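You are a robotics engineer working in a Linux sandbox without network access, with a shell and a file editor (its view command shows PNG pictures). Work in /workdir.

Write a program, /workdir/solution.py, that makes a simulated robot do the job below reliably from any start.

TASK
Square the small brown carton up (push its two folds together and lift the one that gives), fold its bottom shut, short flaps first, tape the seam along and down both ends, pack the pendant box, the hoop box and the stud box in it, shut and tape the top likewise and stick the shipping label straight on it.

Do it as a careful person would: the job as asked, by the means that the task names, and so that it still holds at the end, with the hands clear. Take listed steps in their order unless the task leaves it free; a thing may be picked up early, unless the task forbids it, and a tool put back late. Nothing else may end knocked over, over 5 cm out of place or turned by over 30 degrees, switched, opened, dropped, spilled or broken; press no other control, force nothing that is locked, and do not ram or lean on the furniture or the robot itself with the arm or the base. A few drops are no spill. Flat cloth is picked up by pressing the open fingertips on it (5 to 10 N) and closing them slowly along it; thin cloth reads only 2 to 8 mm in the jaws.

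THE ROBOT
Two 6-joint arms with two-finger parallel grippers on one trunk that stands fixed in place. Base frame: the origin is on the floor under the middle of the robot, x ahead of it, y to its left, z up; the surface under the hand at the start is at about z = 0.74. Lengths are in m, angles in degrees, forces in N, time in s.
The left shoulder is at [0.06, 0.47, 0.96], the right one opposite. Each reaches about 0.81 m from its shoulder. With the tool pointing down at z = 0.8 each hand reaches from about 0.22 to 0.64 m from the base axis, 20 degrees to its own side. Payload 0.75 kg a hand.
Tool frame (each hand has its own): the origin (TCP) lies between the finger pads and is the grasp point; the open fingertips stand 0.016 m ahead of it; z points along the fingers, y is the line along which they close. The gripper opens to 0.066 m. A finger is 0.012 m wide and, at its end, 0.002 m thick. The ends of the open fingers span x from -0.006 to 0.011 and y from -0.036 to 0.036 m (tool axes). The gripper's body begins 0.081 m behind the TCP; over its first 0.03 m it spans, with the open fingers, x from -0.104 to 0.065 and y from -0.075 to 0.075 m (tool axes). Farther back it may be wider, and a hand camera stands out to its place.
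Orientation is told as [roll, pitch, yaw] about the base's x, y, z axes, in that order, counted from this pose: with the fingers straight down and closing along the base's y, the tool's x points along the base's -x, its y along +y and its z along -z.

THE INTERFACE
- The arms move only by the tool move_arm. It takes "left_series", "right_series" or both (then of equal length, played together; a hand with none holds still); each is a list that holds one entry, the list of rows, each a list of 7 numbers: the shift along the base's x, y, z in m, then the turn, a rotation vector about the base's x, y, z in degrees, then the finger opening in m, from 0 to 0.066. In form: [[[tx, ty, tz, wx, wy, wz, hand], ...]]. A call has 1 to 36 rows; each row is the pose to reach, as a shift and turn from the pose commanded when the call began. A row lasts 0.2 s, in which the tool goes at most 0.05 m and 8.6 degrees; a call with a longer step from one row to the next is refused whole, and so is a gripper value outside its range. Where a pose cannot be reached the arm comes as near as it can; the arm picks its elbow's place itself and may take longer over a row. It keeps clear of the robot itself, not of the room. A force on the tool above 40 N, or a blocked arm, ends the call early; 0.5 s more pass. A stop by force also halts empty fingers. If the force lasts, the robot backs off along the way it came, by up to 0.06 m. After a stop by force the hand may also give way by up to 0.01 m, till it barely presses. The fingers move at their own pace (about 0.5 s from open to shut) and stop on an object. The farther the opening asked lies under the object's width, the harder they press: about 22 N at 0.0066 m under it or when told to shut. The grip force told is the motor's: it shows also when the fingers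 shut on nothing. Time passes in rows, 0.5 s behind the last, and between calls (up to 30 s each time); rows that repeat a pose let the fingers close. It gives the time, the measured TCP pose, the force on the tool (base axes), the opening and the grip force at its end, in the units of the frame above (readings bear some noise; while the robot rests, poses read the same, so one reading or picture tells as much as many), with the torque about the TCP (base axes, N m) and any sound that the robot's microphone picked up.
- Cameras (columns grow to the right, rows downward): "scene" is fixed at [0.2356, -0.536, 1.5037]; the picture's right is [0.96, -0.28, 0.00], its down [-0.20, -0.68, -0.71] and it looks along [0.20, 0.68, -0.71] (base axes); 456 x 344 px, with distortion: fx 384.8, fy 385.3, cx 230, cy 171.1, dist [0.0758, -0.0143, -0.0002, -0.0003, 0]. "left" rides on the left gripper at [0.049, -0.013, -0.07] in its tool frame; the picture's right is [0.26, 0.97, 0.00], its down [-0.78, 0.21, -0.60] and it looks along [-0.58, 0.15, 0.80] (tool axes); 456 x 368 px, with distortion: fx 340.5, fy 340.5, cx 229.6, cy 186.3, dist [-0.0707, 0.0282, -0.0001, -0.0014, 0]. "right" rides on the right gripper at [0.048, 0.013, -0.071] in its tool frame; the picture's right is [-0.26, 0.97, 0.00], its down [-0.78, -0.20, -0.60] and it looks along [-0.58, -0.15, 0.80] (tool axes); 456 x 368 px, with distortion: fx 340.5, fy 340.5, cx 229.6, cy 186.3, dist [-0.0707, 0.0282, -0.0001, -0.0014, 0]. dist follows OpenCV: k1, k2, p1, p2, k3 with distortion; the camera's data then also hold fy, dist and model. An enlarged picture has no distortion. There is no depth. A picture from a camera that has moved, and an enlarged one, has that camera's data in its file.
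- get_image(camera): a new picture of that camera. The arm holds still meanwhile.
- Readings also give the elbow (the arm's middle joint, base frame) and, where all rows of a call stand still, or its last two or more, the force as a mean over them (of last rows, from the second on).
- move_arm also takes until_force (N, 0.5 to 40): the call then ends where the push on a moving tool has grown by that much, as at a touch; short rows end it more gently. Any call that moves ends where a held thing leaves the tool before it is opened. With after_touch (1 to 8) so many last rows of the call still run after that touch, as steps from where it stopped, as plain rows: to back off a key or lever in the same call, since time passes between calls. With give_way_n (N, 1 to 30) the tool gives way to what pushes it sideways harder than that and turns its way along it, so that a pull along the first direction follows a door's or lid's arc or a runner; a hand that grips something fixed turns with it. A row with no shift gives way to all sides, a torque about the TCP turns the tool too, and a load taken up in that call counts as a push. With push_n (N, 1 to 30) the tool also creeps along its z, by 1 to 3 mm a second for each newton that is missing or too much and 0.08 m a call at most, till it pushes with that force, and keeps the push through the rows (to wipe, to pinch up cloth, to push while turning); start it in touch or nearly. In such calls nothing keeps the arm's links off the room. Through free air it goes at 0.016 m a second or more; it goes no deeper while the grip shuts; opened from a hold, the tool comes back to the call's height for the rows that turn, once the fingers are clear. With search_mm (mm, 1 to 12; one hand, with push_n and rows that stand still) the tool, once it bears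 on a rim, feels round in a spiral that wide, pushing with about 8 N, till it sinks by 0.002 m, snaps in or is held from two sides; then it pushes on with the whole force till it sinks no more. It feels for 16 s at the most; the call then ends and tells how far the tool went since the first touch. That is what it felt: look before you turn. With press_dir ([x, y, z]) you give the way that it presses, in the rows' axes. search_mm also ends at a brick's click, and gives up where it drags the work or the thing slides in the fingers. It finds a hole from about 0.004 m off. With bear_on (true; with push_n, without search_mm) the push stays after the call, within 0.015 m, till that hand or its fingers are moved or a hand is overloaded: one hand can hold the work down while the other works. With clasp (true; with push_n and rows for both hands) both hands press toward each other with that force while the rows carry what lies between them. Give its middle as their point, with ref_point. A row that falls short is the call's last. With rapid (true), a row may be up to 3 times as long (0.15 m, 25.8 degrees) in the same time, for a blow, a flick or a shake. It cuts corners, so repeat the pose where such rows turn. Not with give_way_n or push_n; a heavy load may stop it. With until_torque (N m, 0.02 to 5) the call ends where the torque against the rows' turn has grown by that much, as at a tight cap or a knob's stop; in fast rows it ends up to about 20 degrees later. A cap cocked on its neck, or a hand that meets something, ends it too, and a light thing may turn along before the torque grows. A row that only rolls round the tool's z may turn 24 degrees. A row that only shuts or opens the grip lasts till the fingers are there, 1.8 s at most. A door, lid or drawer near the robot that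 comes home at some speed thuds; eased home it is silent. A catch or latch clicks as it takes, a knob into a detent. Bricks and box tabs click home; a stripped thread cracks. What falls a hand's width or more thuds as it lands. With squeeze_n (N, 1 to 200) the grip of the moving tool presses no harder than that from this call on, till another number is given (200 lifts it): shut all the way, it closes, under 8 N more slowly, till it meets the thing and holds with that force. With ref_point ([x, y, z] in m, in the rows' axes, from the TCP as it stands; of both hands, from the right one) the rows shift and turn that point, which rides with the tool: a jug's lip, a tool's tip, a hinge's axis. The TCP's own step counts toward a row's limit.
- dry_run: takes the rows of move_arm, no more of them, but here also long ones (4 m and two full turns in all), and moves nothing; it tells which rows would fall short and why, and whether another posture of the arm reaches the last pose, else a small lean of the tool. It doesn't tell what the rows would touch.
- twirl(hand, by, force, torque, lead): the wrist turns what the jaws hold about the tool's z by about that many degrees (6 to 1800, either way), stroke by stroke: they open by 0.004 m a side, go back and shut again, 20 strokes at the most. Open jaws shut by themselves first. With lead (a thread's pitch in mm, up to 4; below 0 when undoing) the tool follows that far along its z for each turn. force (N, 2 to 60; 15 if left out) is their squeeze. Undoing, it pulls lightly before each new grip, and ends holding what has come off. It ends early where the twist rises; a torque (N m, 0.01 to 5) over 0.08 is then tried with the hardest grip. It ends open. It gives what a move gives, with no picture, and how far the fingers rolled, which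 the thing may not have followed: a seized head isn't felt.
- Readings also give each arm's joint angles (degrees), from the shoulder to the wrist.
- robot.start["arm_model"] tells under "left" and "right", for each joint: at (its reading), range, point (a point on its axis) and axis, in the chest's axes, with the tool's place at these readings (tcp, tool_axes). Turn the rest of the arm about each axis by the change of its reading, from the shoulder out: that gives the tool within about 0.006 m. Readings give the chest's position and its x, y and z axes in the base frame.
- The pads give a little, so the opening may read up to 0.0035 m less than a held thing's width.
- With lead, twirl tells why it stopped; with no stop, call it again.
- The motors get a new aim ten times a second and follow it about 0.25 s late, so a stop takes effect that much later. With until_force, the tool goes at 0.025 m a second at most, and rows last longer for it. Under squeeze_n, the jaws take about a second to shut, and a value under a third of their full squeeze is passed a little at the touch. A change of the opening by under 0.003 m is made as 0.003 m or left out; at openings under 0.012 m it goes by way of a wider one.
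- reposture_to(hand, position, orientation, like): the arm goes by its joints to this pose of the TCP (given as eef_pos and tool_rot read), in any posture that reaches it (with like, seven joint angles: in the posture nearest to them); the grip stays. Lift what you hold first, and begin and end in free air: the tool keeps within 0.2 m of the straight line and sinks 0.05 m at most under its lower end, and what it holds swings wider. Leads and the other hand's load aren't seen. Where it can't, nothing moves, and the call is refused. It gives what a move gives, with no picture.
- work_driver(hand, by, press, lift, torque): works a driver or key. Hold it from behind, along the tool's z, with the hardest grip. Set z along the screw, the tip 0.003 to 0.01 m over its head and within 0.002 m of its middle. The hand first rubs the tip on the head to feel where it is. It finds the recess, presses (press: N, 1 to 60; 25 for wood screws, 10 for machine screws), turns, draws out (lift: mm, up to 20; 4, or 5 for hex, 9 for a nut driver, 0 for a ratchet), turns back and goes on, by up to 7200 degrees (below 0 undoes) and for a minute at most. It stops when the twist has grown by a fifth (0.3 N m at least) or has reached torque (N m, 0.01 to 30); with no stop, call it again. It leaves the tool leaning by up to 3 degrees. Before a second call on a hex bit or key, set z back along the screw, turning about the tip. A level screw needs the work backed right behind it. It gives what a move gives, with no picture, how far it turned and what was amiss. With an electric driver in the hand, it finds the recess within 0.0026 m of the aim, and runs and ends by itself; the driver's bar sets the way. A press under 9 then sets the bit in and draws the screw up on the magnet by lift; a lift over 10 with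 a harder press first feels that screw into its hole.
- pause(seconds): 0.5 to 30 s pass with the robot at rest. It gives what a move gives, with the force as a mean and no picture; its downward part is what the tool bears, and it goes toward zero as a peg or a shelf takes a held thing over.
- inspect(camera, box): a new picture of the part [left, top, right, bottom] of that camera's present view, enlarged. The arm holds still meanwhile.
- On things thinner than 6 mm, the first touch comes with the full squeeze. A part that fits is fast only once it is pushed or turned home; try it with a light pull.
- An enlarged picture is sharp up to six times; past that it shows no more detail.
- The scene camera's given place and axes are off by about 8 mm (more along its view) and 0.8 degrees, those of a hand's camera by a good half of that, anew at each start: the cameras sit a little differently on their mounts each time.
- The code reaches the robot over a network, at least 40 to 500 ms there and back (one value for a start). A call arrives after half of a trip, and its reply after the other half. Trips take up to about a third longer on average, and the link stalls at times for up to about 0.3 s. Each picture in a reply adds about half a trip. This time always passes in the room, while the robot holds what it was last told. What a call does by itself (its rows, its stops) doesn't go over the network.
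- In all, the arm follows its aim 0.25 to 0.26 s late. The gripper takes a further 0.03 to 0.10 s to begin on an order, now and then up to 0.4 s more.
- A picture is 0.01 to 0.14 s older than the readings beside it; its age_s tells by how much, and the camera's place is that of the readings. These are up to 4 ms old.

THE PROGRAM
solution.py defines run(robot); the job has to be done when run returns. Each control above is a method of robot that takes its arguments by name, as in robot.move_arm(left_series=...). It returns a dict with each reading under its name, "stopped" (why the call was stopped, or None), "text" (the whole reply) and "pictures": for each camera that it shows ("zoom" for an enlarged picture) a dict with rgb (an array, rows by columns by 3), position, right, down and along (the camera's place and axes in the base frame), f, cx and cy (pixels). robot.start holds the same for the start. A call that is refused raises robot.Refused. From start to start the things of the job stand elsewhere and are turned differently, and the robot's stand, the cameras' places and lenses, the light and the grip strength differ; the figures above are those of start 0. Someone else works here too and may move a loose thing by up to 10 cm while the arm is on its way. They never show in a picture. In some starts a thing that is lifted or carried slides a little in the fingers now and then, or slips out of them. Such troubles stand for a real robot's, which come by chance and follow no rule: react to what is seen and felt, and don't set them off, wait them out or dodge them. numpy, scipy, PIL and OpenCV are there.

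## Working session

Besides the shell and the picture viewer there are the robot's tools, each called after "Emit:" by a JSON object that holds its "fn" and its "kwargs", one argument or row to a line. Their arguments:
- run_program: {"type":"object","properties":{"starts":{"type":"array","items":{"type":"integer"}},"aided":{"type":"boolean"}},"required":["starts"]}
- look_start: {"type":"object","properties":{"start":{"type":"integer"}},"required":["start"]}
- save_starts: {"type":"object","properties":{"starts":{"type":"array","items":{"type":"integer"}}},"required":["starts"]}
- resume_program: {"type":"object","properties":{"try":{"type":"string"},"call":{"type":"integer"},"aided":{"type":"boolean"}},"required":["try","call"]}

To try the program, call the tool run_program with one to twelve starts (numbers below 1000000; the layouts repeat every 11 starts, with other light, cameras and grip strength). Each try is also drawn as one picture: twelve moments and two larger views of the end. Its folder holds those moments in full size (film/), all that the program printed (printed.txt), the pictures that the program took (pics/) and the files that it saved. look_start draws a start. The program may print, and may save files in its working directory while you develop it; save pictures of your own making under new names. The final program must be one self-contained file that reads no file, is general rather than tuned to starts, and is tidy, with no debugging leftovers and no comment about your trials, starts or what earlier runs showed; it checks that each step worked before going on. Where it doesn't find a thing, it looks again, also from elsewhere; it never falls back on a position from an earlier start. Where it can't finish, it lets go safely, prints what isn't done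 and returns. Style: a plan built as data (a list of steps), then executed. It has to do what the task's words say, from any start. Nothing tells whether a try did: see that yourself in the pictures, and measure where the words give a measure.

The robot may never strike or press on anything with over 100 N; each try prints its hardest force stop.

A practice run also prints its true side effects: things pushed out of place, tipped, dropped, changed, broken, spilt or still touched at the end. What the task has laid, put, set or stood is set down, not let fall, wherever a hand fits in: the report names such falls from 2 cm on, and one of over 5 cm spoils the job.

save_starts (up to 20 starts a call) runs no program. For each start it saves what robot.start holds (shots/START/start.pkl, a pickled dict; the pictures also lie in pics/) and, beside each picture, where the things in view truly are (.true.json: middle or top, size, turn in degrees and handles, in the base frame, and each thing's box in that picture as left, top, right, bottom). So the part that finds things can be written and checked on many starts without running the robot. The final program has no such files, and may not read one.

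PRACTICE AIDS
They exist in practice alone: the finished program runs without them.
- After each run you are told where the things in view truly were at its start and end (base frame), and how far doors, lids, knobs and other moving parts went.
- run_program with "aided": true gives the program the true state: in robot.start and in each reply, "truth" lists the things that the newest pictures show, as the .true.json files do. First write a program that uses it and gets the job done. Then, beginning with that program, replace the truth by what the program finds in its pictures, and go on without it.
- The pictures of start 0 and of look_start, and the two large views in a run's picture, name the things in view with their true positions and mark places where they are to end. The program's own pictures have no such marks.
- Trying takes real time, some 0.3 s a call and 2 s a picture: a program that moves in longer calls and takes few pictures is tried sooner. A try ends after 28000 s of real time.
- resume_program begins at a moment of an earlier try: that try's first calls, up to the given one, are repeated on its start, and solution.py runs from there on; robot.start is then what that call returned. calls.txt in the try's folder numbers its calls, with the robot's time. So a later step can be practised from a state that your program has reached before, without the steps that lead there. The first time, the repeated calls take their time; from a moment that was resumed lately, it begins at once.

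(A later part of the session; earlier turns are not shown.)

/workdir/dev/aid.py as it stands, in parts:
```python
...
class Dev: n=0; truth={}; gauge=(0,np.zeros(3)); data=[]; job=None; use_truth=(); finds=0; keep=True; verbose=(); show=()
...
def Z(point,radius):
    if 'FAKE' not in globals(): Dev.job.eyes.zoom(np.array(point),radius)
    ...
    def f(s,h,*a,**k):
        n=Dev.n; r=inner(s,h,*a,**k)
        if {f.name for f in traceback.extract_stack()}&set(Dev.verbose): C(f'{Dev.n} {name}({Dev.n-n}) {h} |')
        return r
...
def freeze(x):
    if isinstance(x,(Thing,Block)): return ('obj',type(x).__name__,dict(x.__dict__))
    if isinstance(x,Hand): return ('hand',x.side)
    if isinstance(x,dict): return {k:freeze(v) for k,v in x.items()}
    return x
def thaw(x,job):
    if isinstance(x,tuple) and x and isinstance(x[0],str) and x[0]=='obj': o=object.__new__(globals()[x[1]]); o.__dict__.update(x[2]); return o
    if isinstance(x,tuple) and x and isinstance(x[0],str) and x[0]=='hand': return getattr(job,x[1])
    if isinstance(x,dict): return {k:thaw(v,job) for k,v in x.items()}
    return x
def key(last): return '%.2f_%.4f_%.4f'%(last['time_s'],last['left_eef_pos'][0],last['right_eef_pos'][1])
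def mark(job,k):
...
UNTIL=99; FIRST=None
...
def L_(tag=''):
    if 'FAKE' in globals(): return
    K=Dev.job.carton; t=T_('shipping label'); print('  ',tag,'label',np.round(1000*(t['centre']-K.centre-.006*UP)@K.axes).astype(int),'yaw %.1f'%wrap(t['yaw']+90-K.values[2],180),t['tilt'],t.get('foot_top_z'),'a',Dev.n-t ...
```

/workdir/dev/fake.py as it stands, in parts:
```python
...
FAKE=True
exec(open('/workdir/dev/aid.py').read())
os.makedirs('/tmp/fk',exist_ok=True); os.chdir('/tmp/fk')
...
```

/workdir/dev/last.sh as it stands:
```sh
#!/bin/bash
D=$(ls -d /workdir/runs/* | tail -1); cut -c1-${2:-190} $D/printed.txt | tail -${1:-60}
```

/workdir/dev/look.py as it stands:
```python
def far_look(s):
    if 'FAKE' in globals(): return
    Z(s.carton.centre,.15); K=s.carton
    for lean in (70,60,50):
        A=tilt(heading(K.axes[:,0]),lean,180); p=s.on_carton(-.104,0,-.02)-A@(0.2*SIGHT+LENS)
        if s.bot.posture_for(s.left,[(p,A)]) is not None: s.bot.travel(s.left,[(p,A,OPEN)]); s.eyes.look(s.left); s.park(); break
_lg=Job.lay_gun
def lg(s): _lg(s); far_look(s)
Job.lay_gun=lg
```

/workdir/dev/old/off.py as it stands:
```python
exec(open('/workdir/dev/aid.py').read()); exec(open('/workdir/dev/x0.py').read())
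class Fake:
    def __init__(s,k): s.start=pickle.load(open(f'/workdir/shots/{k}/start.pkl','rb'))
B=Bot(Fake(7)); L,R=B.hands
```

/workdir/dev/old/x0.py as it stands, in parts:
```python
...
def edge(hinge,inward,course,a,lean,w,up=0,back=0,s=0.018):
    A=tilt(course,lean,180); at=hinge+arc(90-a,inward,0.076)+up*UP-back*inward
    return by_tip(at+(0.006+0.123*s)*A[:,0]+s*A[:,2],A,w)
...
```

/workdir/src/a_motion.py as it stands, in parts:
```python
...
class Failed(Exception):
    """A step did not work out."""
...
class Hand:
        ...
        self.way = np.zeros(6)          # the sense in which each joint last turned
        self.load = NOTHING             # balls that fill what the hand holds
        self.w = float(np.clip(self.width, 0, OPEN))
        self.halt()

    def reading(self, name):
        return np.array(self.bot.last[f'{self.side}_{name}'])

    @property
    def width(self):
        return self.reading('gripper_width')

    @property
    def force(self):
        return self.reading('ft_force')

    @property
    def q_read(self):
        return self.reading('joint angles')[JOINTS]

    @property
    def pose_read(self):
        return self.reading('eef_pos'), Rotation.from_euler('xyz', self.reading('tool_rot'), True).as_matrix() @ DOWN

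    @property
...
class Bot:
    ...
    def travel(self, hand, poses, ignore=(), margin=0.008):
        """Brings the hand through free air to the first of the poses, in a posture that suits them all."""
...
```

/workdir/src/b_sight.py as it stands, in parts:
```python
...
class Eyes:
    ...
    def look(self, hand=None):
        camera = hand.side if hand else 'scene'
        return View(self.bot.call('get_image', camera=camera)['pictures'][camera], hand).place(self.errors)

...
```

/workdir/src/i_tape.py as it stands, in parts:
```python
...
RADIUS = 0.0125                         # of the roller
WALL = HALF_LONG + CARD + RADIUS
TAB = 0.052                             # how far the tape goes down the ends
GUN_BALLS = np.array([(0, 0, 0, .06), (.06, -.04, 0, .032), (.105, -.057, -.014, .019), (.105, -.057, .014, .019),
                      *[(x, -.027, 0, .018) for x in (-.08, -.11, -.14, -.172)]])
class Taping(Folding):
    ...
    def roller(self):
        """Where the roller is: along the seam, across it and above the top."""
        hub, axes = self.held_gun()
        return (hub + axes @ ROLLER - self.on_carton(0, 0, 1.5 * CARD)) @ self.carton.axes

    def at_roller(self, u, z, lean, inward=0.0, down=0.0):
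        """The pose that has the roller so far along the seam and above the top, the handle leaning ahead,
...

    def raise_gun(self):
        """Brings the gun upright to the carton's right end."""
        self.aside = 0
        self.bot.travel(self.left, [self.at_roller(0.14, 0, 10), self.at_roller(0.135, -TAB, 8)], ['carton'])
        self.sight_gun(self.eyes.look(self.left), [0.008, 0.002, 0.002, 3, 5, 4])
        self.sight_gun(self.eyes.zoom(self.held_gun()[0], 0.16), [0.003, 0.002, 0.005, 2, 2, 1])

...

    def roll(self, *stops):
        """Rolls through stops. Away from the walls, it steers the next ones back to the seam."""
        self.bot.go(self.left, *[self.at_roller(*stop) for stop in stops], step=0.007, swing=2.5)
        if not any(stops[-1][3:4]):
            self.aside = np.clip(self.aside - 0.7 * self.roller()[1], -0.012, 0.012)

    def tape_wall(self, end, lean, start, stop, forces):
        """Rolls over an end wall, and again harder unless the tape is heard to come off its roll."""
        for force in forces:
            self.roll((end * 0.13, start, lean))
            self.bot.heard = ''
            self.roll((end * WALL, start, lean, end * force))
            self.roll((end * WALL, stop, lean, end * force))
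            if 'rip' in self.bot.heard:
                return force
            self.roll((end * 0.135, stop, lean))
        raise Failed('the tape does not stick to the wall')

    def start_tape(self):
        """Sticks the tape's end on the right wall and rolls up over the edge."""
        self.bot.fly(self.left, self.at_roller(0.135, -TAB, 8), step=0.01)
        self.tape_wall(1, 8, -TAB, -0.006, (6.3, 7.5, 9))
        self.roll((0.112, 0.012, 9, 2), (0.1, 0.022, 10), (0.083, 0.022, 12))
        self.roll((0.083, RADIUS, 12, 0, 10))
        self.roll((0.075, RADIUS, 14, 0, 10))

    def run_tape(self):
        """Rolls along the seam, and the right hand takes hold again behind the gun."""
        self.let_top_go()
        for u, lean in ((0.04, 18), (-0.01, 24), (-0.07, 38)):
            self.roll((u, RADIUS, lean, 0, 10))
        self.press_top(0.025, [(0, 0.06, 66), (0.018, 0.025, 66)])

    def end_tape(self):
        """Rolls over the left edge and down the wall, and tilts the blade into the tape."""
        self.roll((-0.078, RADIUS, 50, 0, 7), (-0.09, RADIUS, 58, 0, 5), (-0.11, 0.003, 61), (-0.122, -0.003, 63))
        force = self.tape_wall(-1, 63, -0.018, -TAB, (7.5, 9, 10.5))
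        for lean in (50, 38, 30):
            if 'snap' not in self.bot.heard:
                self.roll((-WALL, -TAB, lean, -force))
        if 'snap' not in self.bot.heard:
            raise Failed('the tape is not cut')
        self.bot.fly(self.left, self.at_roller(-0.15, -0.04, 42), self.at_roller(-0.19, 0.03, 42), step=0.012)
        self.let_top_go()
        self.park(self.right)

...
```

```bash
cd /workdir; python3 - <<'E'
import re
s=open('src/i_tape.py').read()
s=s.replace("TAB = 0.052                             # how far the tape goes down the ends\n","")
s=s.replace('''    def raise_gun(self):
        """Brings the gun upright to the carton's right end."""
        self.aside = 0
        self.bot.travel(self.left, [self.at_roller(0.14, 0, 10), self.at_roller(0.135, -TAB, 8)], ['carton'])''','''    @property
    def tab(self):
        """How far the tape goes down the ends: on the top seam, till it meets that of the bottom."""
        return 0.052 if self.carton.legs else 0.044

    def raise_gun(self):
        """Brings the gun upright to the carton's right end."""
        self.aside = 0
        self.bot.travel(self.left, [self.at_roller(0.14, 0, 10), self.at_roller(0.135, -self.tab, 8)], ['carton'])''')
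a=s.index("    def roll(self, *stops):"); b=s.index("    def run_tape")
s=s[:a]+'''    def roll(self, *stops):
        self.bot.go(self.left, *[self.at_roller(*stop) for stop in stops], step=0.007, swing=2.5)

    def steer(self, across=0.0, gain=0.7):
        """Aims the next moves back at the seam. Tells how far the roller is off."""
        miss = self.roller()[1] - across
        self.aside = np.clip(self.aside - gain * miss, -0.025, 0.025)
        return abs(miss)

    def tape_wall(self, end, lean, start, stop, force):
        """Rolls over an end wall in line with the seam, and again harder unless the tape is heard to come off its roll."""
        for more, across in ((0, 0.002), (1.5, 0.007), (1.5, -0.004), (3, 0.002)):
            for _ in range(3):
                self.roll((end * 0.13, start, lean))
                self.bot.heard = ''
                self.roll((end * WALL, start, lean, end * 3))
                if self.bot.heard or abs(self.roller()[1] - across) < 0.004:
                    break
                self.steer(across, 1)
            self.roll((end * WALL, start, lean, end * (force + more)))
            self.roll((end * WALL, stop, lean, end * (force + more)))
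            if 'rip' in self.bot.heard:
                return force + more
            self.roll((end * 0.135, stop, lean))
        raise Failed('the tape does not stick to the wall')

    def start_tape(self):
        """Sticks the tape's end on the right wall and rolls up over the edge."""
        self.bot.fly(self.left, self.at_roller(0.135, -self.tab, 8), step=0.01)
        self.steer()
        self.tape_wall(1, 8, -self.tab, -0.006, 6.3)
        self.roll((0.112, 0.012, 9, 2), (0.1, 0.022, 10), (0.083, 0.022, 12))
        self.steer()
        self.roll((0.083, RADIUS, 12, 0, 10))
        self.roll((0.075, RADIUS, 14, 0, 10))

'''+s[b:]
s=s.replace('''        for u, lean in ((0.04, 18), (-0.01, 24), (-0.07, 38)):
            self.roll((u, RADIUS, lean, 0, 10))
''','''        for u, lean in ((0.04, 18), (-0.01, 24), (-0.07, 38)):
            self.steer()
            self.roll((u, RADIUS, lean, 0, 10))
''')
a=s.index("        self.roll((-0.078, RADIUS, 50, 0, 7)"); b=s.index("        self.bot.fly(self.left, self.at_roller(-0.15")
s=s[:a]+'''        self.steer()
        self.roll((-0.078, RADIUS, 50, 0, 7), (-0.09, RADIUS, 58, 0, 5), (-0.11, 0.003, 61), (-0.122, -0.003, 63))
        self.steer()
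        force = self.tape_wall(-1, 63, -0.008, 0.011 - self.tab, 7.5)
        for lean in (50, 38, 30, 24):
            if not self.bot.heard.endswith('snap'):
                self.roll((-WALL, 0.011 - self.tab, lean, -force))
        if not self.bot.heard.endswith('snap'):
            raise Failed('the tape is not cut')
'''+s[b:]
s=s.replace("self.at_roller(-0.15, -0.04, 42)","self.at_roller(-0.15, -0.03, 42)")
open('src/i_tape.py','w').write(s)
E
cat dev/fakes.py; grep -h "heard" runs/09[3-6]*/printed.txt | sed 's/.*heard/heard/' | sort | uniq -c; grep -n "heard" runs/096*/calls.txt | head -3
cat > dev/x.py <<'E'
Dev.show=('roll',); Dev.verbose=(); UNTIL=37
exec(open('/workdir/dev/look.py').read())
_go=Bot.play
def pl_(s,tracks,*a,**o):
    ok=_go(s,tracks,*a,**o)
    st=[f for f in traceback.extract_stack() if '/src/k_label' in f.filename]
    if st and 'FAKE' not in globals() and st[0].name in('take_label','stick_label') and not any(f.name in('travel','settle') for f in traceback.extract_stack()):
        J=Dev.job; h=J.way[0]; Z(h.pos,0.13); L_(f'{Dev.n} {st[0].lineno} '+' '.join(map(repr,tracks)))
        if st[0].name=='take_label': J.eyes.look(h)
    return ok
Bot.play=pl_
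E
python3 dev/fake.py 5
```

```text
Carton.read_fold=lambda *a:None
Job.holds_gun=lambda s:True
_h=Job.hold_short_flaps
def h_(s): _h(s); s.carton.values=s.carton.values+np.r_[-.005,float(os.environ.get('DY',-.04)),2,0,0,0,0,0]
Job.hold_short_flaps=h_

_r=Job.roll
def r_(s,*a): _r(s,*a); s.bot.heard+='rip snap'; s.aside=0
Job.roll=r_
_tl=Job.take_label
def tl(s): _tl(s); print('   label',round(s.label.values[2]),s.way[0].side,s.way[1:],'carton',s.carton.values[:3])
Job.take_label=tl
     14 heard: rip
      2 heard: rip, rip
      2 heard: snap
      3 heard: snap, rip
-- 5 edge 0.180 tip [ 0.468 -0.05 ] leaflet 0.62 display 0.44
   stand_up {'both:32 l tape gun': 4}
   fold_short_flaps {'fold_short_flaps:40 l tape gun': 0}
   start_tape {'roll:128 arms 17-7': -1, 'roll:128 arms 17-5': 3}
   run_tape {'let_top_go:124 arms 17-5': 4}
   turn_over {'both:32 l tape gun': -4}
   place_for_packing {'both:32 l tape gun': 2}
   ! jump right [ 19.   0. 142.  18.  16. -29.] [ 26.   3. 139.  -0.  16.   1.]
   place_for_folding {'both:32 l tape gun': 2}
   hold_top {'press_top:105 arms 9-19': 2}
   start_tape {'roll:128 arms 17-7': 3, 'roll:128 arms 15-7': 4, 'roll:128 arms 17-5': -1}
   run_tape {'let_top_go:124 arms 17-5': 3, 'let_top_go:124 r stand': -8}
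   end_tape {'let_top_go:124 r stand': -11}
   label 0 right (-90, 0, -1) carton [   0.395    0.105 -102.   ]
   calls 559 rows 1722 pics 114 32s
```

Emit:
{"fn": "resume_program", "kwargs": {
  "try": "095_start16",
  "call": 800,
  "aided": true
}}

```text
start 16: the program crashed; ended at 1168 s after 75 calls; force stops 0; side effects: order label is still touched; picture: runs/097_start16/film.png
truly, at the start (base frame, m): pendant box middle [0.284, -0.09, 0.757], turned -120.0 degrees; small brown carton inside top [0.28, 0.275, 0.818], turned -90.0 degrees; hoop box middle [0.411, -0.108, 0.757], turned -144.0 degrees; stud box middle [0.503, 0.13, 0.757], turned 129.0 degrees; shipping label middle [0.513, -0.05, 0.815], turned -90.0 degrees; small brown carton left top flap middle [0.4, 0.3, 0.748], turned to 0.0 degrees (shut 90.0, open 0.0); small brown carton front top flap middle [0.404, 0.275, 0.742], turned to 0.0 degrees (shut 90.0, open 0.0); small brown carton left wall middle [0.32, 0.3, 0.748], turned to 2.0 degrees (shut 90.0, open 0.0); small brown carton left bottom flap middle [0.24, 0.3, 0.748], turned to 0.0 degrees (shut 90.0, open 0.0); small brown carton back top flap middle [0.404, 0.125, 0.751], turned to 0.0 degrees (shut 90.0, open 0.0); red tape gun middle [0.354, 0.504, 0.769], turned 10.0 degrees; small brown carton back wall middle [0.32, 0.125, 0.751], turned to 178.0 degrees (shut 90.0, open 0.0); small brown carton right top flap middle [0.4, 0.1, 0.744], turned to -0.0 degrees (shut 90.0, open 0.0); small brown carton right wall middle [0.32, 0.1, 0.744], turned to 2.0 degrees (shut 90.0, open 0.0); small brown carton back bottom flap middle [0.236, 0.125, 0.751], turned to 0.0 degrees (shut 90.0, open 0.0);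 leaflet middle [0.689, 0.28, 0.873], turned -90.0 degrees
truly, at the end (base frame, m): small brown carton middle [0.466, 0.089, 0.787], turned -102.0 degrees; shipping label middle [0.478, -0.052, 0.868], turned -87.0 degrees; small brown carton right top flap middle [0.377, 0.043, 0.829], turned to 90.0 degrees (shut 90.0, open 0.0); small brown carton right wall middle [0.369, 0.005, 0.787], turned to 89.8 degrees (shut 90.0, open 0.0); label feeder middle [0.551, -0.05, 0.777], turned -90.0 degrees; small brown carton front top flap middle [0.429, 0.097, 0.833], turned to 90.3 degrees (shut 90.0, open 0.0); small brown carton back top flap middle [0.353, 0.113, 0.833], turned to 90.1 degrees (shut 90.0, open 0.0); small brown carton left top flap middle [0.404, 0.167, 0.829], turned to 90.0 degrees (shut 90.0, open 0.0); small brown carton back wall middle [0.316, 0.121, 0.787], turned to 90.2 degrees (shut 90.0, open 0.0); small brown carton left wall middle [0.412, 0.204, 0.787], turned to 89.8 degrees (shut 90.0, open 0.0); red tape gun middle [0.367, 0.504, 0.769], turned 18.0 degrees; black fan pendant middle [0.455, -0.315, 0.77], turned -90.0 degrees; gold fan pendant middle [0.491, -0.315, 0.77], turned -90.0 degrees; copper fan pendant middle [0.527, -0.315, 0.77], turned -90.0 degrees; black fan pendant middle [0.563, -0.315, 0.77], turned -90.0 degrees; gold fan pendant middle [0.599, -0.315, 0.77], turned -90.0 degrees
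truly, parts that move: small brown carton left top flap turns from 90 (shut) to 0 (open) degrees: 0 at the start, 0 to 90 on the way, 90 at the end; small brown carton front top flap turns from 90 (shut) to 0 (open) degrees: 0 at the start, 0 to 90.3 on the way, 90.3 at the end; small brown carton left wall turns from 90 (shut) to 0 (open) degrees: 2 at the start, 2 to 89.8 on the way, 89.8 at the end; small brown carton left bottom flap turns from 90 (shut) to 0 (open) degrees: 0 at the start, 0 to 0 on the way, 0 at the end; small brown carton back top flap turns from 90 (shut) to 0 (open) degrees: 0 at the start, 0 to 90.3 on the way, 90.1 at the end; small brown carton back wall turns from 90 (shut) to 0 (open) degrees: 178 at the start, 90.2 to 178 on the way, 90.2 at the end; small brown carton right top flap turns from 90 (shut) to 0 (open) degrees: -0 at the start, -0 to 90 on the way, 90 at the end; small brown carton right wall turns from 90 (shut) to 0 (open) degrees: 2 at the start, 2 to 89.8 on the way, 89.8 at the end
-117  -10  -15] err [2 4 1] [ 0 -1  1] th 63 axis u,z [-2  1]
   809 [-0.13  -0.008 63.   ] F [ -0.  -0. -12.] roller [-140    4  -15] err [2 5 1] [ 0 -1  1] th 60 axis u,z [-1  0]
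   # 810 heard: rip
   811 [-0.116 -0.008 63.    -3.   ] F [1. 4. 0.] roller [-117   -3  -17] err [2 6 3] [ 1 -1  1] th 63 axis u,z [-2  1]
   # 812 heard: rip
   813 [-0.116 -0.008 63.    -7.5  ] F [-4.  6. -2.] roller [-118   -4  -25] err [10  4 14] [ 0 -6  1] th 63 axis u,z [-3  1]
   # 814 heard: rip
   815 [-0.116 -0.033 63.    -7.5  ] F [3. 7. 1.] roller [-116   -2  -48] err [ 9  3 14] [ 0 -5  1] th 63 axis u,z [-2  1]
   # 816 heard: snap, rip, snap, rip
   817 [-0.116 -0.033 50.    -7.5  ] F [ 8.  8. -9.] roller [-117   -5  -44] err [12  3 13] [ 0 -6  1] th 52 axis u,z [-2  1]
   # 818 heard: rip, snap
   819 [-0.116 -0.033 38.    -7.5  ] F [  2.   7. -12.] roller [-117   -5  -39] err [14  5 11] [-1 -6  2] th 42 axis u,z [-3  1]
== 33 ('end_tape',) done: call 825 t 1110
  f57 tape g sl q0.75 [0.4   0.521] [18] err [1, 0, 1] 1s
== 34 ('lay_gun',) done: call 844 t 1139
== 35 ('place_for_label',) done: call 845 t 1140
   847 62 r [ 0.244 -0.471  1.004] lag [-2 -1 -1] F [-2 -1  1] w 0.0240 label [127 152 -20] yaw -78.4 0 [0.814, 0.816] a 0
  f58 label sr q0.63 [ 0.518 -0.055] [-2] err [9, 0, -1] 1s
   855 63 r [ 0.411 -0.055  0.857] lag [ 0 -1 -5] F [-2 -5  0] w 0.0240 label [127 152 -20] yaw -78.4 0 [0.814, 0.816] a 0
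   858 64 r [ 0.436 -0.053  0.828] lag [0 2 6] F [-4 -5  4] w 0.0240 label [127 152 -20] yaw -78.4 0 [0.814, 0.816] a 0
   864 66 r [ 0.453 -0.056  0.822] lag [0 0 0] F [-4 -6  5] w 0.0240 label [127 152 -20] yaw -78.4 0 [0.814, 0.816] a 0
   867 66 r [ 0.47  -0.055  0.822] lag [-1  1 -1] F [-5 -6  4] w 0.0240 label [127 152 -20] yaw -78.4 0 [0.814, 0.816] a 0
   870 67 r [ 0.473 -0.054  0.826] lag [2 2 3] F [-5 -6  7] w 0.0003 label [124 154 -12] yaw -76.4 4 [0.815, 0.831] a 0
   873 68 r [ 0.442 -0.057  0.889] lag [ 1 -2 -3] F [ 5  6 -5] w 0.0003 label [136 118  33] yaw -75.4 35 [0.842, 0.895] a 0
== 36 ('take_label',) done: call 875 t 1168
Traceback (most recent call last):
  File "<string>", line 179, in run
  File "<string>", line 152, in mark
_pickle.PicklingError: Can't pickle <class '<run_path>.Hand'>: import of module '<run_path>' failed
```

```bash
cd /workdir; python3 - <<'E'
s=open('dev/aid.py').read()
s=s.replace("    if isinstance(x,dict): return {k:freeze(v) for k,v in x.items()}\n","    if isinstance(x,dict): return {k:freeze(v) for k,v in x.items()}\n    if isinstance(x,tuple): return tuple(map(freeze,x))\n")
s=s.replace("    if isinstance(x,dict): return {k:thaw(v,job) for k,v in x.items()}\n","    if isinstance(x,dict): return {k:thaw(v,job) for k,v in x.items()}\n    if isinstance(x,tuple): return tuple(thaw(v,job) for v in x)\n")
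open('dev/aid.py','w').write(s)
E
dev/last.sh 45 170 | head -16; ls runs/097_start16/pics; cat dev/mont.py
```

```text
resumed 095_start16/mark_32_10 0.00
   # 802 heard: rip
   803 [-0.122 -0.003 63.   ] F [-8. -2. -2.] roller [-128   -1   -8] err [-2  5 -2] [0 1 1] th 61 axis u,z [-1  0]
   805 [-0.13  -0.008 63.   ] F [-6. -4. -2.] roller [-135   -4  -13] err [-1  4 -2] [0 1 1] th 61 axis u,z [-1  0]
   807 [-0.116 -0.008 63.    -3.   ] F [1. 2. 0.] roller [-117  -10  -15] err [2 4 1] [ 0 -1  1] th 63 axis u,z [-2  1]
   809 [-0.13  -0.008 63.   ] F [ -0.  -0. -12.] roller [-140    4  -15] err [2 5 1] [ 0 -1  1] th 60 axis u,z [-1  0]
   # 810 heard: rip
   811 [-0.116 -0.008 63.    -3.   ] F [1. 4. 0.] roller [-117   -3  -17] err [2 6 3] [ 1 -1  1] th 63 axis u,z [-2  1]
   # 812 heard: rip
   813 [-0.116 -0.008 63.    -7.5  ] F [-4.  6. -2.] roller [-118   -4  -25] err [10  4 14] [ 0 -6  1] th 63 axis u,z [-3  1]
   # 814 heard: rip
   815 [-0.116 -0.033 63.    -7.5  ] F [3. 7. 1.] roller [-116   -2  -48] err [ 9  3 14] [ 0 -5  1] th 63 axis u,z [-2  1]
   # 816 heard: snap, rip, snap, rip
   817 [-0.116 -0.033 50.    -7.5  ] F [ 8.  8. -9.] roller [-117   -5  -44] err [12  3 13] [ 0 -6  1] th 52 axis u,z [-2  1]
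   # 818 heard: rip, snap
   819 [-0.116 -0.033 38.    -7.5  ] F [  2.   7. -12.] roller [-117   -5  -39] err [14  5 11] [-1 -6  2] th 42 axis u,z [-3  1]
876_scene.json
876_scene.png
878_zoom.json
878_zoom.png
880_zoom.json
880_zoom.png
882_zoom.json
882_zoom.png
884_zoom.json
884_zoom.png
886_zoom.json
886_zoom.png
888_zoom.json
888_zoom.png
890_zoom.json
890_zoom.png
892_zoom.json
892_zoom.png
894_zoom.json
894_zoom.png
910_zoom.json
910_zoom.png
911_left.json
911_left.png
912_zoom.json
912_zoom.png
917_left.json
917_left.png
923_zoom.json
923_zoom.png
924_right.json
924_right.png
928_zoom.json
928_zoom.png
929_right.json
929_right.png
931_zoom.json
931_zoom.png
932_right.json
932_right.png
934_zoom.json
934_zoom.png
935_right.json
935_right.png
940_zoom.json
940_zoom.png
941_right.json
941_right.png
943_zoom.json
943_zoom.png
944_right.json
944_right.png
946_zoom.json
946_zoom.png
947_right.json
947_right.png
949_zoom.json
949_zoom.png
950_right.json
950_right.png
import sys,glob
from PIL import Image, ImageDraw
def mont(fs,cols=3,out='/workdir/pics/m.png',scale=1.0):
    ims=[Image.open(f).convert('RGB') for f in fs]
    W=int(max(i.width for i in ims)*scale);H=int(max(i.height for i in ims)*scale)
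    cols=min(cols,len(ims))
    im=Image.new('RGB',(W*cols,H*((len(ims)+cols-1)//cols)))
    for k,(f,i) in enumerate(zip(fs,ims)):
        i=i.resize((int(i.width*scale),int(i.height*scale)),Image.LANCZOS)
        ImageDraw.Draw(i).text((3,3),f.split('/')[-1][:-4],fill=(255,255,0))
        im.paste(i,((k%cols)*W,(k//cols)*H))
    im.save(out)
if __name__=='__main__':
    mont(sys.argv[3:],int(sys.argv[1]),scale=float(sys.argv[2]))
```

```bash
cd /workdir; P=runs/097_start16/pics; python3 dev/mont.py 3 1.0 $P/917_left.png $P/912_zoom.png $P/924_right.png $P/941_right.png $P/944_right.png $P/947_right.png $P/946_zoom.png $P/949_zoom.png $P/950_right.png
```

```text
(no output)
```

View /workdir/pics/m.png

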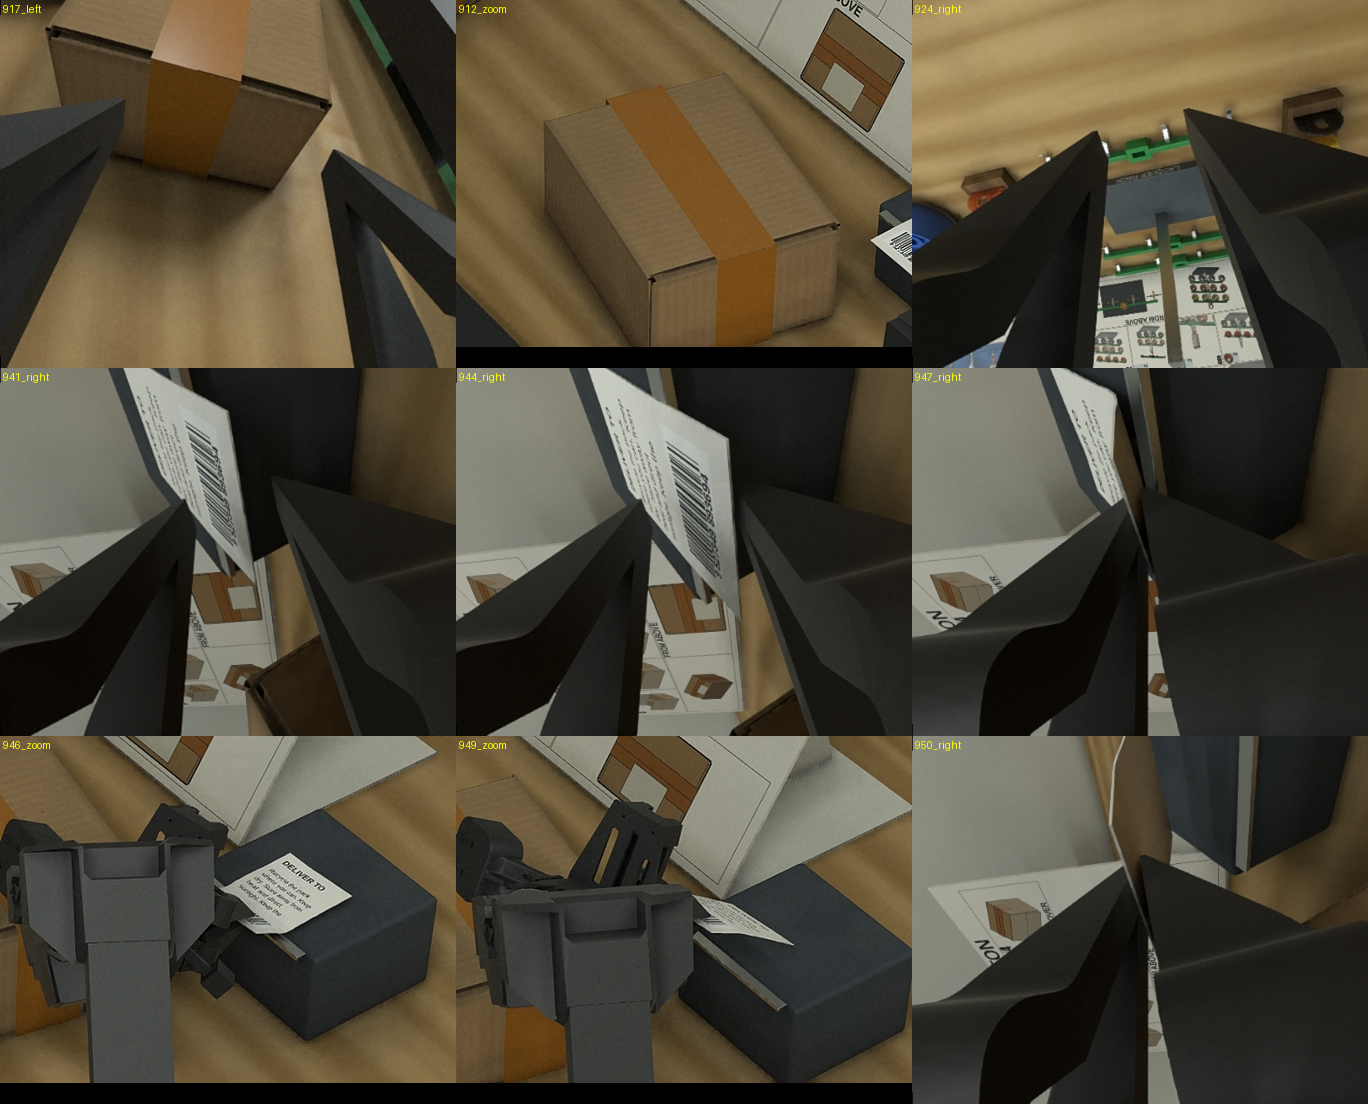

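```bash
cd /workdir; cat dev/refit.py dev/finds.py dev/off.py; cat src/c_fit.py
```

```text
"""refit.py cls run... : redoes all finds of a class"""
__name__='x'; exec(open('/workdir/dev/finds.py').read())
for run in sys.argv[2:]:
    for f in sorted(glob.glob(f'/workdir/runs/{run}*/find_*.pkl')):
        d=pickle.load(open(f,'rb'))
        if d['cls']!=sys.argv[1] or d['true'] is None: continue
        spec=f.split('/')[-2]+'/'+f[-7:-4]; th,V,tv=load(spec); t=time.time(); ok=th.update(V,far=False)
        E=lambda v:np.nan_to_num(np.r_[(v-tv)[:2]*1000,wrap((v-tv)[2:])]).round().astype(int).tolist()
        print(spec,'q%.2f'%th.quality,E(th.values),'was',E(d['found'])[:3],'%.1fs'%(time.time()-t))
"""finds.py run/number ... : redoes a find and draws it"""
FAKE=True
exec(open('/workdir/dev/aid.py').read())
class R_: pass
r=R_(); r.start=pickle.load(open('/workdir/shots/7/start.pkl','rb')); B=Bot(r)
def load(spec):
    run,n=spec.split('/'); d=pickle.load(open(glob.glob(f'/workdir/runs/{run}/find_{int(n):03d}.pkl' if '_' in run else f'/workdir/runs/{run}_*/find_{int(n):03d}.pkl')[0],'rb'))
    th=object.__new__(globals()[d['cls']]); th.__dict__.update(d['before']); V=[]; d['cls']=='Box' and setattr(th,'hue',BOX_HUES[th.name])
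    for f in d['views']: v=object.__new__(View); v.__dict__.update(f); v.hand=v.hand and getattr(B,v.hand); V.append(v)
    return th,V,d['true']
def draw(v,solids,masked=True,scale=1.0):
    im=cv2.resize(v.rgb,None,fx=scale,fy=scale,interpolation=cv2.INTER_CUBIC)
    if masked: im[cv2.resize(v.arms.astype(np.uint8),None,fx=scale,fy=scale)>0,2]=130
    e,px,ac,off,pl=trace(v,solids,0.0015,masked)
    for p,s in zip(px,pl): cv2.circle(im,tuple(int(round(16*k)) for k in (p+.5)*scale-.5),20,(0,255,0) if s>.5 else (255,0,255),-1,cv2.LINE_AA,4)
    return im
def sheet(ims,cols):
    H=max(i.shape[0] for i in ims); W=max(i.shape[1] for i in ims); cols=min(cols,len(ims)); out=np.zeros((H*-(-len(ims)//cols),W*cols,3),np.uint8)
    for k,i in enumerate(ims): out[k//cols*H:k//cols*H+i.shape[0],k%cols*W:k%cols*W+i.shape[1]]=i
    cv2.imwrite('/workdir/pics/m.png',out[...,::-1])
if __name__=='__main__':
    ims=[]
    for spec in sys.argv[1:]:
        th,V,tv=load(spec); t=time.time(); ok=th.update(V); tv=None if tv is None else np.where(np.isnan(tv),th.values,tv)
        print(spec,th.name,ok,'q%.2f'%th.quality,th.values,*(() if tv is None else ('err',np.round(np.r_[(th.values-tv)[:2]*1000,wrap((th.values-tv)[2:])]),'true scores',[round(float(th.score([v],tv)),2) for v in V])),'%.1fs'%(time.time()-t))
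        ims+=[draw(v,th.shape(th.values),True) for v in V]
    sheet(ims[:12],4)
"""off.py: exec, then J=at_mark(run,k) gives a job on the ideal robot in the state of a mark"""
src_=open('/workdir/dev/fake.py').read(); exec(src_[:src_.index("exec(open('/workdir/dev/x.py')")])
def at_mark(run,k):
    global F
    d=glob.glob(f'/workdir/runs/{run}*')[0]; F=Fake(int(d.split('start')[-1])%11); J=Dev.job=Job(F); restore(J,glob.glob(f'{d}/mark_{k:02d}_*')[0])
    for h in J.hands: h.sag=np.zeros(6); h.way=np.zeros(6); h.offset=np.zeros(6); F.q[h.side]=h.q; F.w[h.side]=h.w; h.command=F.cmd[h.side]=h.fk(h.q)
    J.bot.last=F.reply(); return J
def detail(bot,h,q):
    m,r=h.balls(q); o=bot.hands[h is bot.left]; om,orr=o.balls(o.q); D=norm(m[0][:,None]-om[0])-r[:,None]-orr
    return {**{n:(round(1000*d.min()),int(d.argmin())) for n,b in bot.blocks.items() for d in [b.distance(m[0])-r] if d.min()<.03},'other':(round(1000*D.min()),*map(int,np.unravel_index(D.argmin(),D.shape)))}


# ---------------------------------------------------------------- fitting shapes to pictures
# A solid is a convex prism: its lower and its upper ring of corners. A shape gives solids for a vector of values.

def prism(outline, low, high):
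    return np.array([np.c_[outline, np.full(len(outline), z)] for z in (low, high)])


def slab(x, y, z):
    return prism([(x[0], y[0]), (x[1], y[0]), (x[1], y[1]), (x[0], y[1])], *z)


def drum(centre, radius, z):
    return prism([centre + radius * toward(a)[:2] for a in range(0, 360, 15)], *z)


def placed(solids, origin, axes):
    return [origin + solid @ axes.T for solid in solids]


def corners_of(solids):
    return np.vstack([solid.reshape(-1, 3) for solid in solids])


def faces(solid):
    """The outward normals of the sides and the two ends, and their offsets."""
    low, high = solid
    cap = np.cross(low[1] - low[0], low[2] - low[1])
    normals = unit(np.vstack([np.cross(np.roll(low, -1, 0) - low, high - low), cap, cap]))
    points = np.vstack([low, low[0], high[0]])
    normals *= np.sign(((points - solid.mean((0, 1))) * normals).sum(1))[:, None]
    return normals, (points * normals).sum(1)


def hidden(solids, eye, points):
    covered = np.zeros(len(points), bool)
    for solid in solids:
        normals, offsets = faces(solid)
        rate = (points - eye) @ normals.T + 1e-12
        meet = (offsets - 0.0002 - normals @ eye) / rate
        covered |= np.where(rate < 0, meet, 0).max(1) < np.where(rate > 0, meet, 1).min(1).clip(max=1)
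    return covered


class Edges:
    """Points along the edges of solids that can be seen from a place."""

    def __init__(self, solids, eye, spacing, only=None):
        pairs, first = [], 0
        for number, solid in enumerate(solids):
            ring = np.arange(solid.shape[1])
            normals, offsets = faces(solid)
            facing = (normals @ eye > offsets)[:-2]
            upright = ring if len(ring) == 4 else ring[facing != np.roll(facing, 1)]
            rims = np.c_[ring, np.roll(ring, -1)]
            if only is None or number in only:
                pairs += list(first + np.vstack([rims, rims + len(ring), np.c_[upright, upright + len(ring)]]))
            first += 2 * len(ring)
        corners = corners_of(solids)
        counts = [int(norm(corners[a] - corners[b]) / spacing + 0.75) for a, b in pairs]
        self.ends = np.repeat(pairs, counts, 0).T
        self.share = np.concatenate([(np.arange(n) + 0.5) / max(n, 1) for n in counts])[:, None]
        self.keep(~hidden(solids, eye, self.points(corners)))

    def keep(self, chosen):
        self.ends, self.share = self.ends[:, chosen], self.share[chosen]

    def points(self, corners):
        return corners[self.ends[0]] * (1 - self.share) + corners[self.ends[1]] * self.share

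    def across(self, view, corners):
        """The directions across the edges in a picture."""
        pixels = view.project(corners)
        return unit((pixels[self.ends[1]] - pixels[self.ends[0]] + 1e-9) @ [[0, 1], [-1, 0]])


def contrast(slopes, across):
    """How much of an edge there is across a direction."""
    x, y = across[..., :1], across[..., 1:]
    return norm(slopes[..., 0, :] * x + slopes[..., 1, :] * y) - norm(slopes[..., 1, :] * x - slopes[..., 0, :] * y)


def trace(view, solids, reach, masked, only=None, spacing=0.007):
    """Seeks the picture's edges beside those of the solids. Gives the edge points, their pixels, the directions
    across, how far off (in m) the picture's edges lie, and how plain they are."""
    corners, edges = corners_of(solids), Edges(solids, view.eye, spacing, only)
    pixels = view.project(edges.points(corners))
    edges.keep(view.shows(pixels) & ~(masked & view.at(view.arms, pixels)))
    points, across = edges.points(corners), edges.across(view, corners)
    pixels, size = view.project(points), view.pixel_size(points)
    if not len(points):
        return edges, pixels, across, size, size
    steps = np.linspace(-1, 1, 21)
    offsets = np.maximum(reach / size, 1.5)[:, None] * steps
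    probes = (pixels[:, None] + offsets[..., None] * across[:, None]).astype(np.float32)
    slopes = np.stack([cv2.remap(view.slopes[:, :, k], probes, None, cv2.INTER_LINEAR) for k in (0, 1)], 2)
    strength = contrast(slopes, across[:, None]) * ~(masked & view.at(view.arms, probes))
    peak = (strength >= np.roll(strength, 1, 1)) & (strength > np.roll(strength, -1, 1)) & (abs(steps) < 1)
    plain = np.tanh(strength.clip(0)) * peak
    best = np.arange(len(points)), (plain * (1 - 0.6 * steps ** 2)).argmax(1)
    return edges, pixels, across, offsets[best] * size, plain[best]


def fit(views, shape, values, spread, masked=True, reaches=(0.008, 0.006, 0.004, 0.003, 0.002, 0.002)):
    """Draws the shape's edges onto those of the pictures. The values keep within about their spread of the first."""
    first = values = np.array(values, float)
    free = np.diag(spread)[np.flatnonzero(spread)]
    for reach in reaches:
        solids, moved = shape(values), np.array([corners_of(shape(values + step / 100)) for step in free])
        matrix, pull = np.eye(len(free)), free @ (first - values) / (free ** 2).sum(1)
        for view in views:
            edges, pixels, across, off, plain = trace(view, solids, reach, masked)
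            size = view.pixel_size(edges.points(corners_of(solids)))
            slope = np.array([((view.project(edges.points(c)) - pixels) * across).sum(1) * size * 100 for c in moved])
            weight = plain ** 2 / (1 + (2.5 * off / reach) ** 2) / 0.003 ** 2
            matrix, pull = matrix + slope * weight @ slope.T, pull + slope * weight @ off
        values = values + np.linalg.solve(matrix, pull) @ free
    return values


def agreement(views, solids, masked=True, only=None, reach=0.0015):
    """The share of the solids' visible edges that the pictures show."""
    plain = np.concatenate([trace(view, solids, reach, masked, only)[4] for view in views])
    return plain.sum() / (len(plain) + 5)


def sweep(views, shape, values, reach, turns, step, masked=True, count=3):
    """Tries a shape, whose first values are x, y and yaw, all over a patch of the table. Gives the best places."""
    line = np.arange(-reach, reach + 1e-6, step)
    shifts = np.array([(x, y, 0) for x in line for y in line], np.float32)
    scores = np.zeros((len(turns), len(shifts)))
    for view in views:
        width = 2 * int(0.6 * step / view.pixel_size(at_height(values, TABLE)) + 0.5) + 1
        maps = np.array([cv2.dilate(np.tanh(contrast(view.slopes, toward(a)[:2]).clip(0) / 1.5) * ~(masked & view.arms),
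                                    np.ones((width, width))) for a in range(0, 180, 15)])
        maps = maps - 0.8 * np.array([cv2.blur(m, (5 * width, 5 * width)) for m in maps])
        maps[:, [0, -1]] = maps[:, :, [0, -1]] = 0
        for k, angle in enumerate(turns):
            solids = shape(np.r_[values[:2], values[2] + angle, values[3:]])
            corners, edges = corners_of(solids), Edges(solids, view.eye, 2.5 * step)
            kind = np.rint(heading(edges.across(view, corners).T) / 15).astype(int) % 12
            pixels = view.project(edges.points(corners) + shifts[:, None])
            column, row = np.clip(np.rint(pixels), 0, np.subtract(view.size, 1)).astype(int).transpose(2, 0, 1)
            scores[k] += maps[kind, row, column].sum(1) / np.sqrt(len(kind))
    found = []
    for _ in range(count):
        k, j = np.unravel_index(scores.argmax(), scores.shape)
        found.append(np.r_[values[:2] + shifts[j, :2], values[2] + turns[k], values[3:]])
        scores[np.ix_(abs(wrap(np.subtract(turns, turns[k]))) < 7, norm(shifts - shifts[j]) < 2.5 * step)] = -np.inf
    return found


def best_fit(views, shape, guesses, spread, masked=True):
    """The best of the fits from several guesses, and its agreement."""
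    fits = [fit(views, shape, guess, spread, masked) for guess in guesses]
    return max(((values, agreement(views, shape(values), masked)) for values in fits), key=lambda pair: pair[1])
```

Emit:
{"fn": "resume_program", "kwargs": {
  "try": "097_start16",
  "call": 845,
  "aided": true
}}

```text
start 16: the program ran to its end; ended at 1243 s after 105 calls; force stops 0; side effects: none; picture: runs/098_start16/film.png
truly, at the start (base frame, m): pendant box middle [0.284, -0.09, 0.757], turned -120.0 degrees; small brown carton inside top [0.28, 0.275, 0.818], turned -90.0 degrees; hoop box middle [0.411, -0.108, 0.757], turned -144.0 degrees; stud box middle [0.503, 0.13, 0.757], turned 129.0 degrees; shipping label middle [0.513, -0.05, 0.815], turned -90.0 degrees; small brown carton left top flap middle [0.4, 0.3, 0.748], turned to 0.0 degrees (shut 90.0, open 0.0); small brown carton front top flap middle [0.404, 0.275, 0.742], turned to 0.0 degrees (shut 90.0, open 0.0); small brown carton left wall middle [0.32, 0.3, 0.748], turned to 2.0 degrees (shut 90.0, open 0.0); small brown carton left bottom flap middle [0.24, 0.3, 0.748], turned to 0.0 degrees (shut 90.0, open 0.0); small brown carton back top flap middle [0.404, 0.125, 0.751], turned to 0.0 degrees (shut 90.0, open 0.0); red tape gun middle [0.354, 0.504, 0.769], turned 10.0 degrees; small brown carton back wall middle [0.32, 0.125, 0.751], turned to 178.0 degrees (shut 90.0, open 0.0); small brown carton right top flap middle [0.4, 0.1, 0.744], turned to -0.0 degrees (shut 90.0, open 0.0); small brown carton right wall middle [0.32, 0.1, 0.744], turned to 2.0 degrees (shut 90.0, open 0.0); small brown carton back bottom flap middle [0.236, 0.125, 0.751], turned to 0.0 degrees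 (shut 90.0, open 0.0); leaflet middle [0.689, 0.28, 0.873], turned -90.0 degrees
truly, at the end (base frame, m): small brown carton middle [0.466, 0.088, 0.787], turned -102.0 degrees; shipping label middle [0.353, 0.106, 0.835], turned -9.0 degrees; red tape gun middle [0.367, 0.504, 0.769], turned 18.0 degrees; hook bar middle [0.447, -0.52, 0.748], turned -90.0 degrees; black fan pendant middle [0.455, -0.315, 0.77], turned -90.0 degrees; gold fan pendant middle [0.491, -0.315, 0.77], turned -90.0 degrees; small brown carton left wall middle [0.413, 0.203, 0.787], turned to 89.7 degrees (shut 90.0, open 0.0); small brown carton left top flap middle [0.405, 0.166, 0.829], turned to 89.9 degrees (shut 90.0, open 0.0); copper fan pendant middle [0.527, -0.315, 0.77], turned -90.0 degrees; rack foot middle [0.555, -0.52, 0.859], turned -90.0 degrees; small brown carton back top flap middle [0.353, 0.112, 0.833], turned to 90.2 degrees (shut 90.0, open 0.0); small brown carton back wall middle [0.316, 0.12, 0.787], turned to 90.3 degrees (shut 90.0, open 0.0); black fan pendant middle [0.563, -0.315, 0.77], turned -90.0 degrees
truly, parts that move: small brown carton left top flap turns from 90 (shut) to 0 (open) degrees: 0 at the start, 0 to 90 on the way, 89.9 at the end; small brown carton front top flap turns from 90 (shut) to 0 (open) degrees: 0 at the start, 0 to 90.3 on the way, 90.1 at the end; small brown carton left wall turns from 90 (shut) to 0 (open) degrees: 2 at the start, 2 to 89.8 on the way, 89.7 at the end; small brown carton left bottom flap turns from 90 (shut) to 0 (open) degrees: 0 at the start, 0 to 0 on the way, 0 at the end; small brown carton back top flap turns from 90 (shut) to 0 (open) degrees: 0 at the start, 0 to 90.3 on the way, 90.2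 at the end; small brown carton back wall turns from 90 (shut) to 0 (open) degrees: 178 at the start, 90.2 to 178 on the way, 90.3 at the end; small brown carton right top flap turns from 90 (shut) to 0 (open) degrees: -0 at the start, -0 to 90 on the way, 89.9 at the end; small brown carton right wall turns from 90 (shut) to 0 (open) degrees: 2 at the start, 2 to 89.8 on the way, 89.7 at the end
 0.849] a 0
   904 89 l [0.36  0.152 0.85 ] lag [ 1 -4 14] F [-1  4 21] w 0.0291 label [  7 -39   7] yaw 2.2 1 [0.835, 0.849] a 0
   906 90 l [0.36  0.151 0.866] lag [ 0 -1  1] F [-1  0 -6] w 0.0297 label [  7 -39   7] yaw 3.2 2 [0.835, 0.849] a 0
   908 91 l [0.356 0.119 0.863] lag [ 1  1 -1] F [-5  5  2] w 0.0297 label [  7 -39   7] yaw 3.2 2 [0.835, 0.848] a 0
   910 91 l [0.354 0.121 0.85 ] lag [ 3 -4 14] F [ 0  5 20] w 0.0288 label [  7 -39   7] yaw 3.2 1 [0.835, 0.849] a 0
   912 92 r [0.347 0.067 0.849] lag [0 2 4] F [1 1 5] w 0.0108 label [  7 -39   7] yaw 3.2 0 [0.835, 0.849] a 0
   914 94 r [0.336 0.019 0.849] lag [0 4 3] F [ 6  8 -5] w 0.0120 label [  8 -39   1] yaw 3.2 0 [0.835, 0.838] a 0
   916 95 r [ 0.327 -0.02   0.888] lag [0 3 2] F [ 4  5 -5] w 0.0123 label [  8 -39   1] yaw 3.2 0 [0.835, 0.838] a 0
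   918 97 l [0.356 0.121 0.866] lag [2 1 1] F [ 1 -1 -5] w 0.0297 label [  8 -39   1] yaw 3.2 0 [0.835, 0.837] a 0
   920 98 l [0.352 0.102 0.864] lag [1 0 0] F [-7  5  1] w 0.0297 label [  8 -39   1] yaw 3.2 0 [0.835, 0.837] a 0
   922 98 l [0.35  0.105 0.85 ] lag [ 3 -3 15] F [-2  7 21] w 0.0303 label [  9 -39   1] yaw 3.2 0 [0.835, 0.837] a 0
   924 97 l [0.351 0.106 0.866] lag [2 0 1] F [ 1 -1 -5] w 0.0297 label [  8 -39   1] yaw 3.2 0 [0.835, 0.837] a 0
   926 98 l [0.348 0.087 0.864] lag [1 0 0] F [-6  6  2] w 0.0297 label [  8 -39   1] yaw 3.2 0 [0.835, 0.837] a 0
   928 98 l [0.346 0.089 0.85 ] lag [ 2 -4 15] F [-3  5 20] w 0.0303 label [  9 -39   1] yaw 3.2 0 [0.835, 0.837] a 0
   930 97 l [0.346 0.09  0.865] lag [1 0 1] F [ 1 -1 -5] w 0.0297 label [  9 -39   1] yaw 3.2 0 [0.835, 0.837] a 0
   932 98 l [0.36  0.136 0.864] lag [1 0 0] F [ 7 -5 -4] w 0.0297 label [  9 -39   1] yaw 3.2 0 [0.835, 0.837] a 0
   934 98 l [0.359 0.14  0.85 ] lag [ 4 -2 14] F [-4  5 21] w 0.0303 label [  9 -39   0] yaw 3.2 0 [0.835, 0.835] a 0
   936 97 l [0.36  0.142 0.867] lag [2 1 2] F [ 1 -1 -6] w 0.0297 label [  9 -39   0] yaw 3.2 0 [0.835, 0.835] a 0
   938 98 l [0.363 0.161 0.864] lag [-1  2  1] F [ 7 -4 -3] w 0.0297 label [  9 -39   0] yaw 3.2 0 [0.835, 0.835] a 0
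   940 98 l [0.362 0.163 0.849] lag [ 2 -1 12] F [-2  4 20] w 0.0300 label [  9 -39   0] yaw 3.2 0 [0.835, 0.835] a 0
   942 99 l [0.364 0.165 0.865] lag [2 1 1] F [ 0 -2 -5] w 0.0297 label [  9 -39   0] yaw 3.2 0 [0.835, 0.835] a 0
   944 100 l [0.363 0.165 0.915] lag [1 2 1] F [ 1  0 -5] w 0.0297 label [  9 -39   0] yaw 3.2 0 [0.835, 0.835] a 0
== 37 ('stick_label',) done: call 950 t 1243
```

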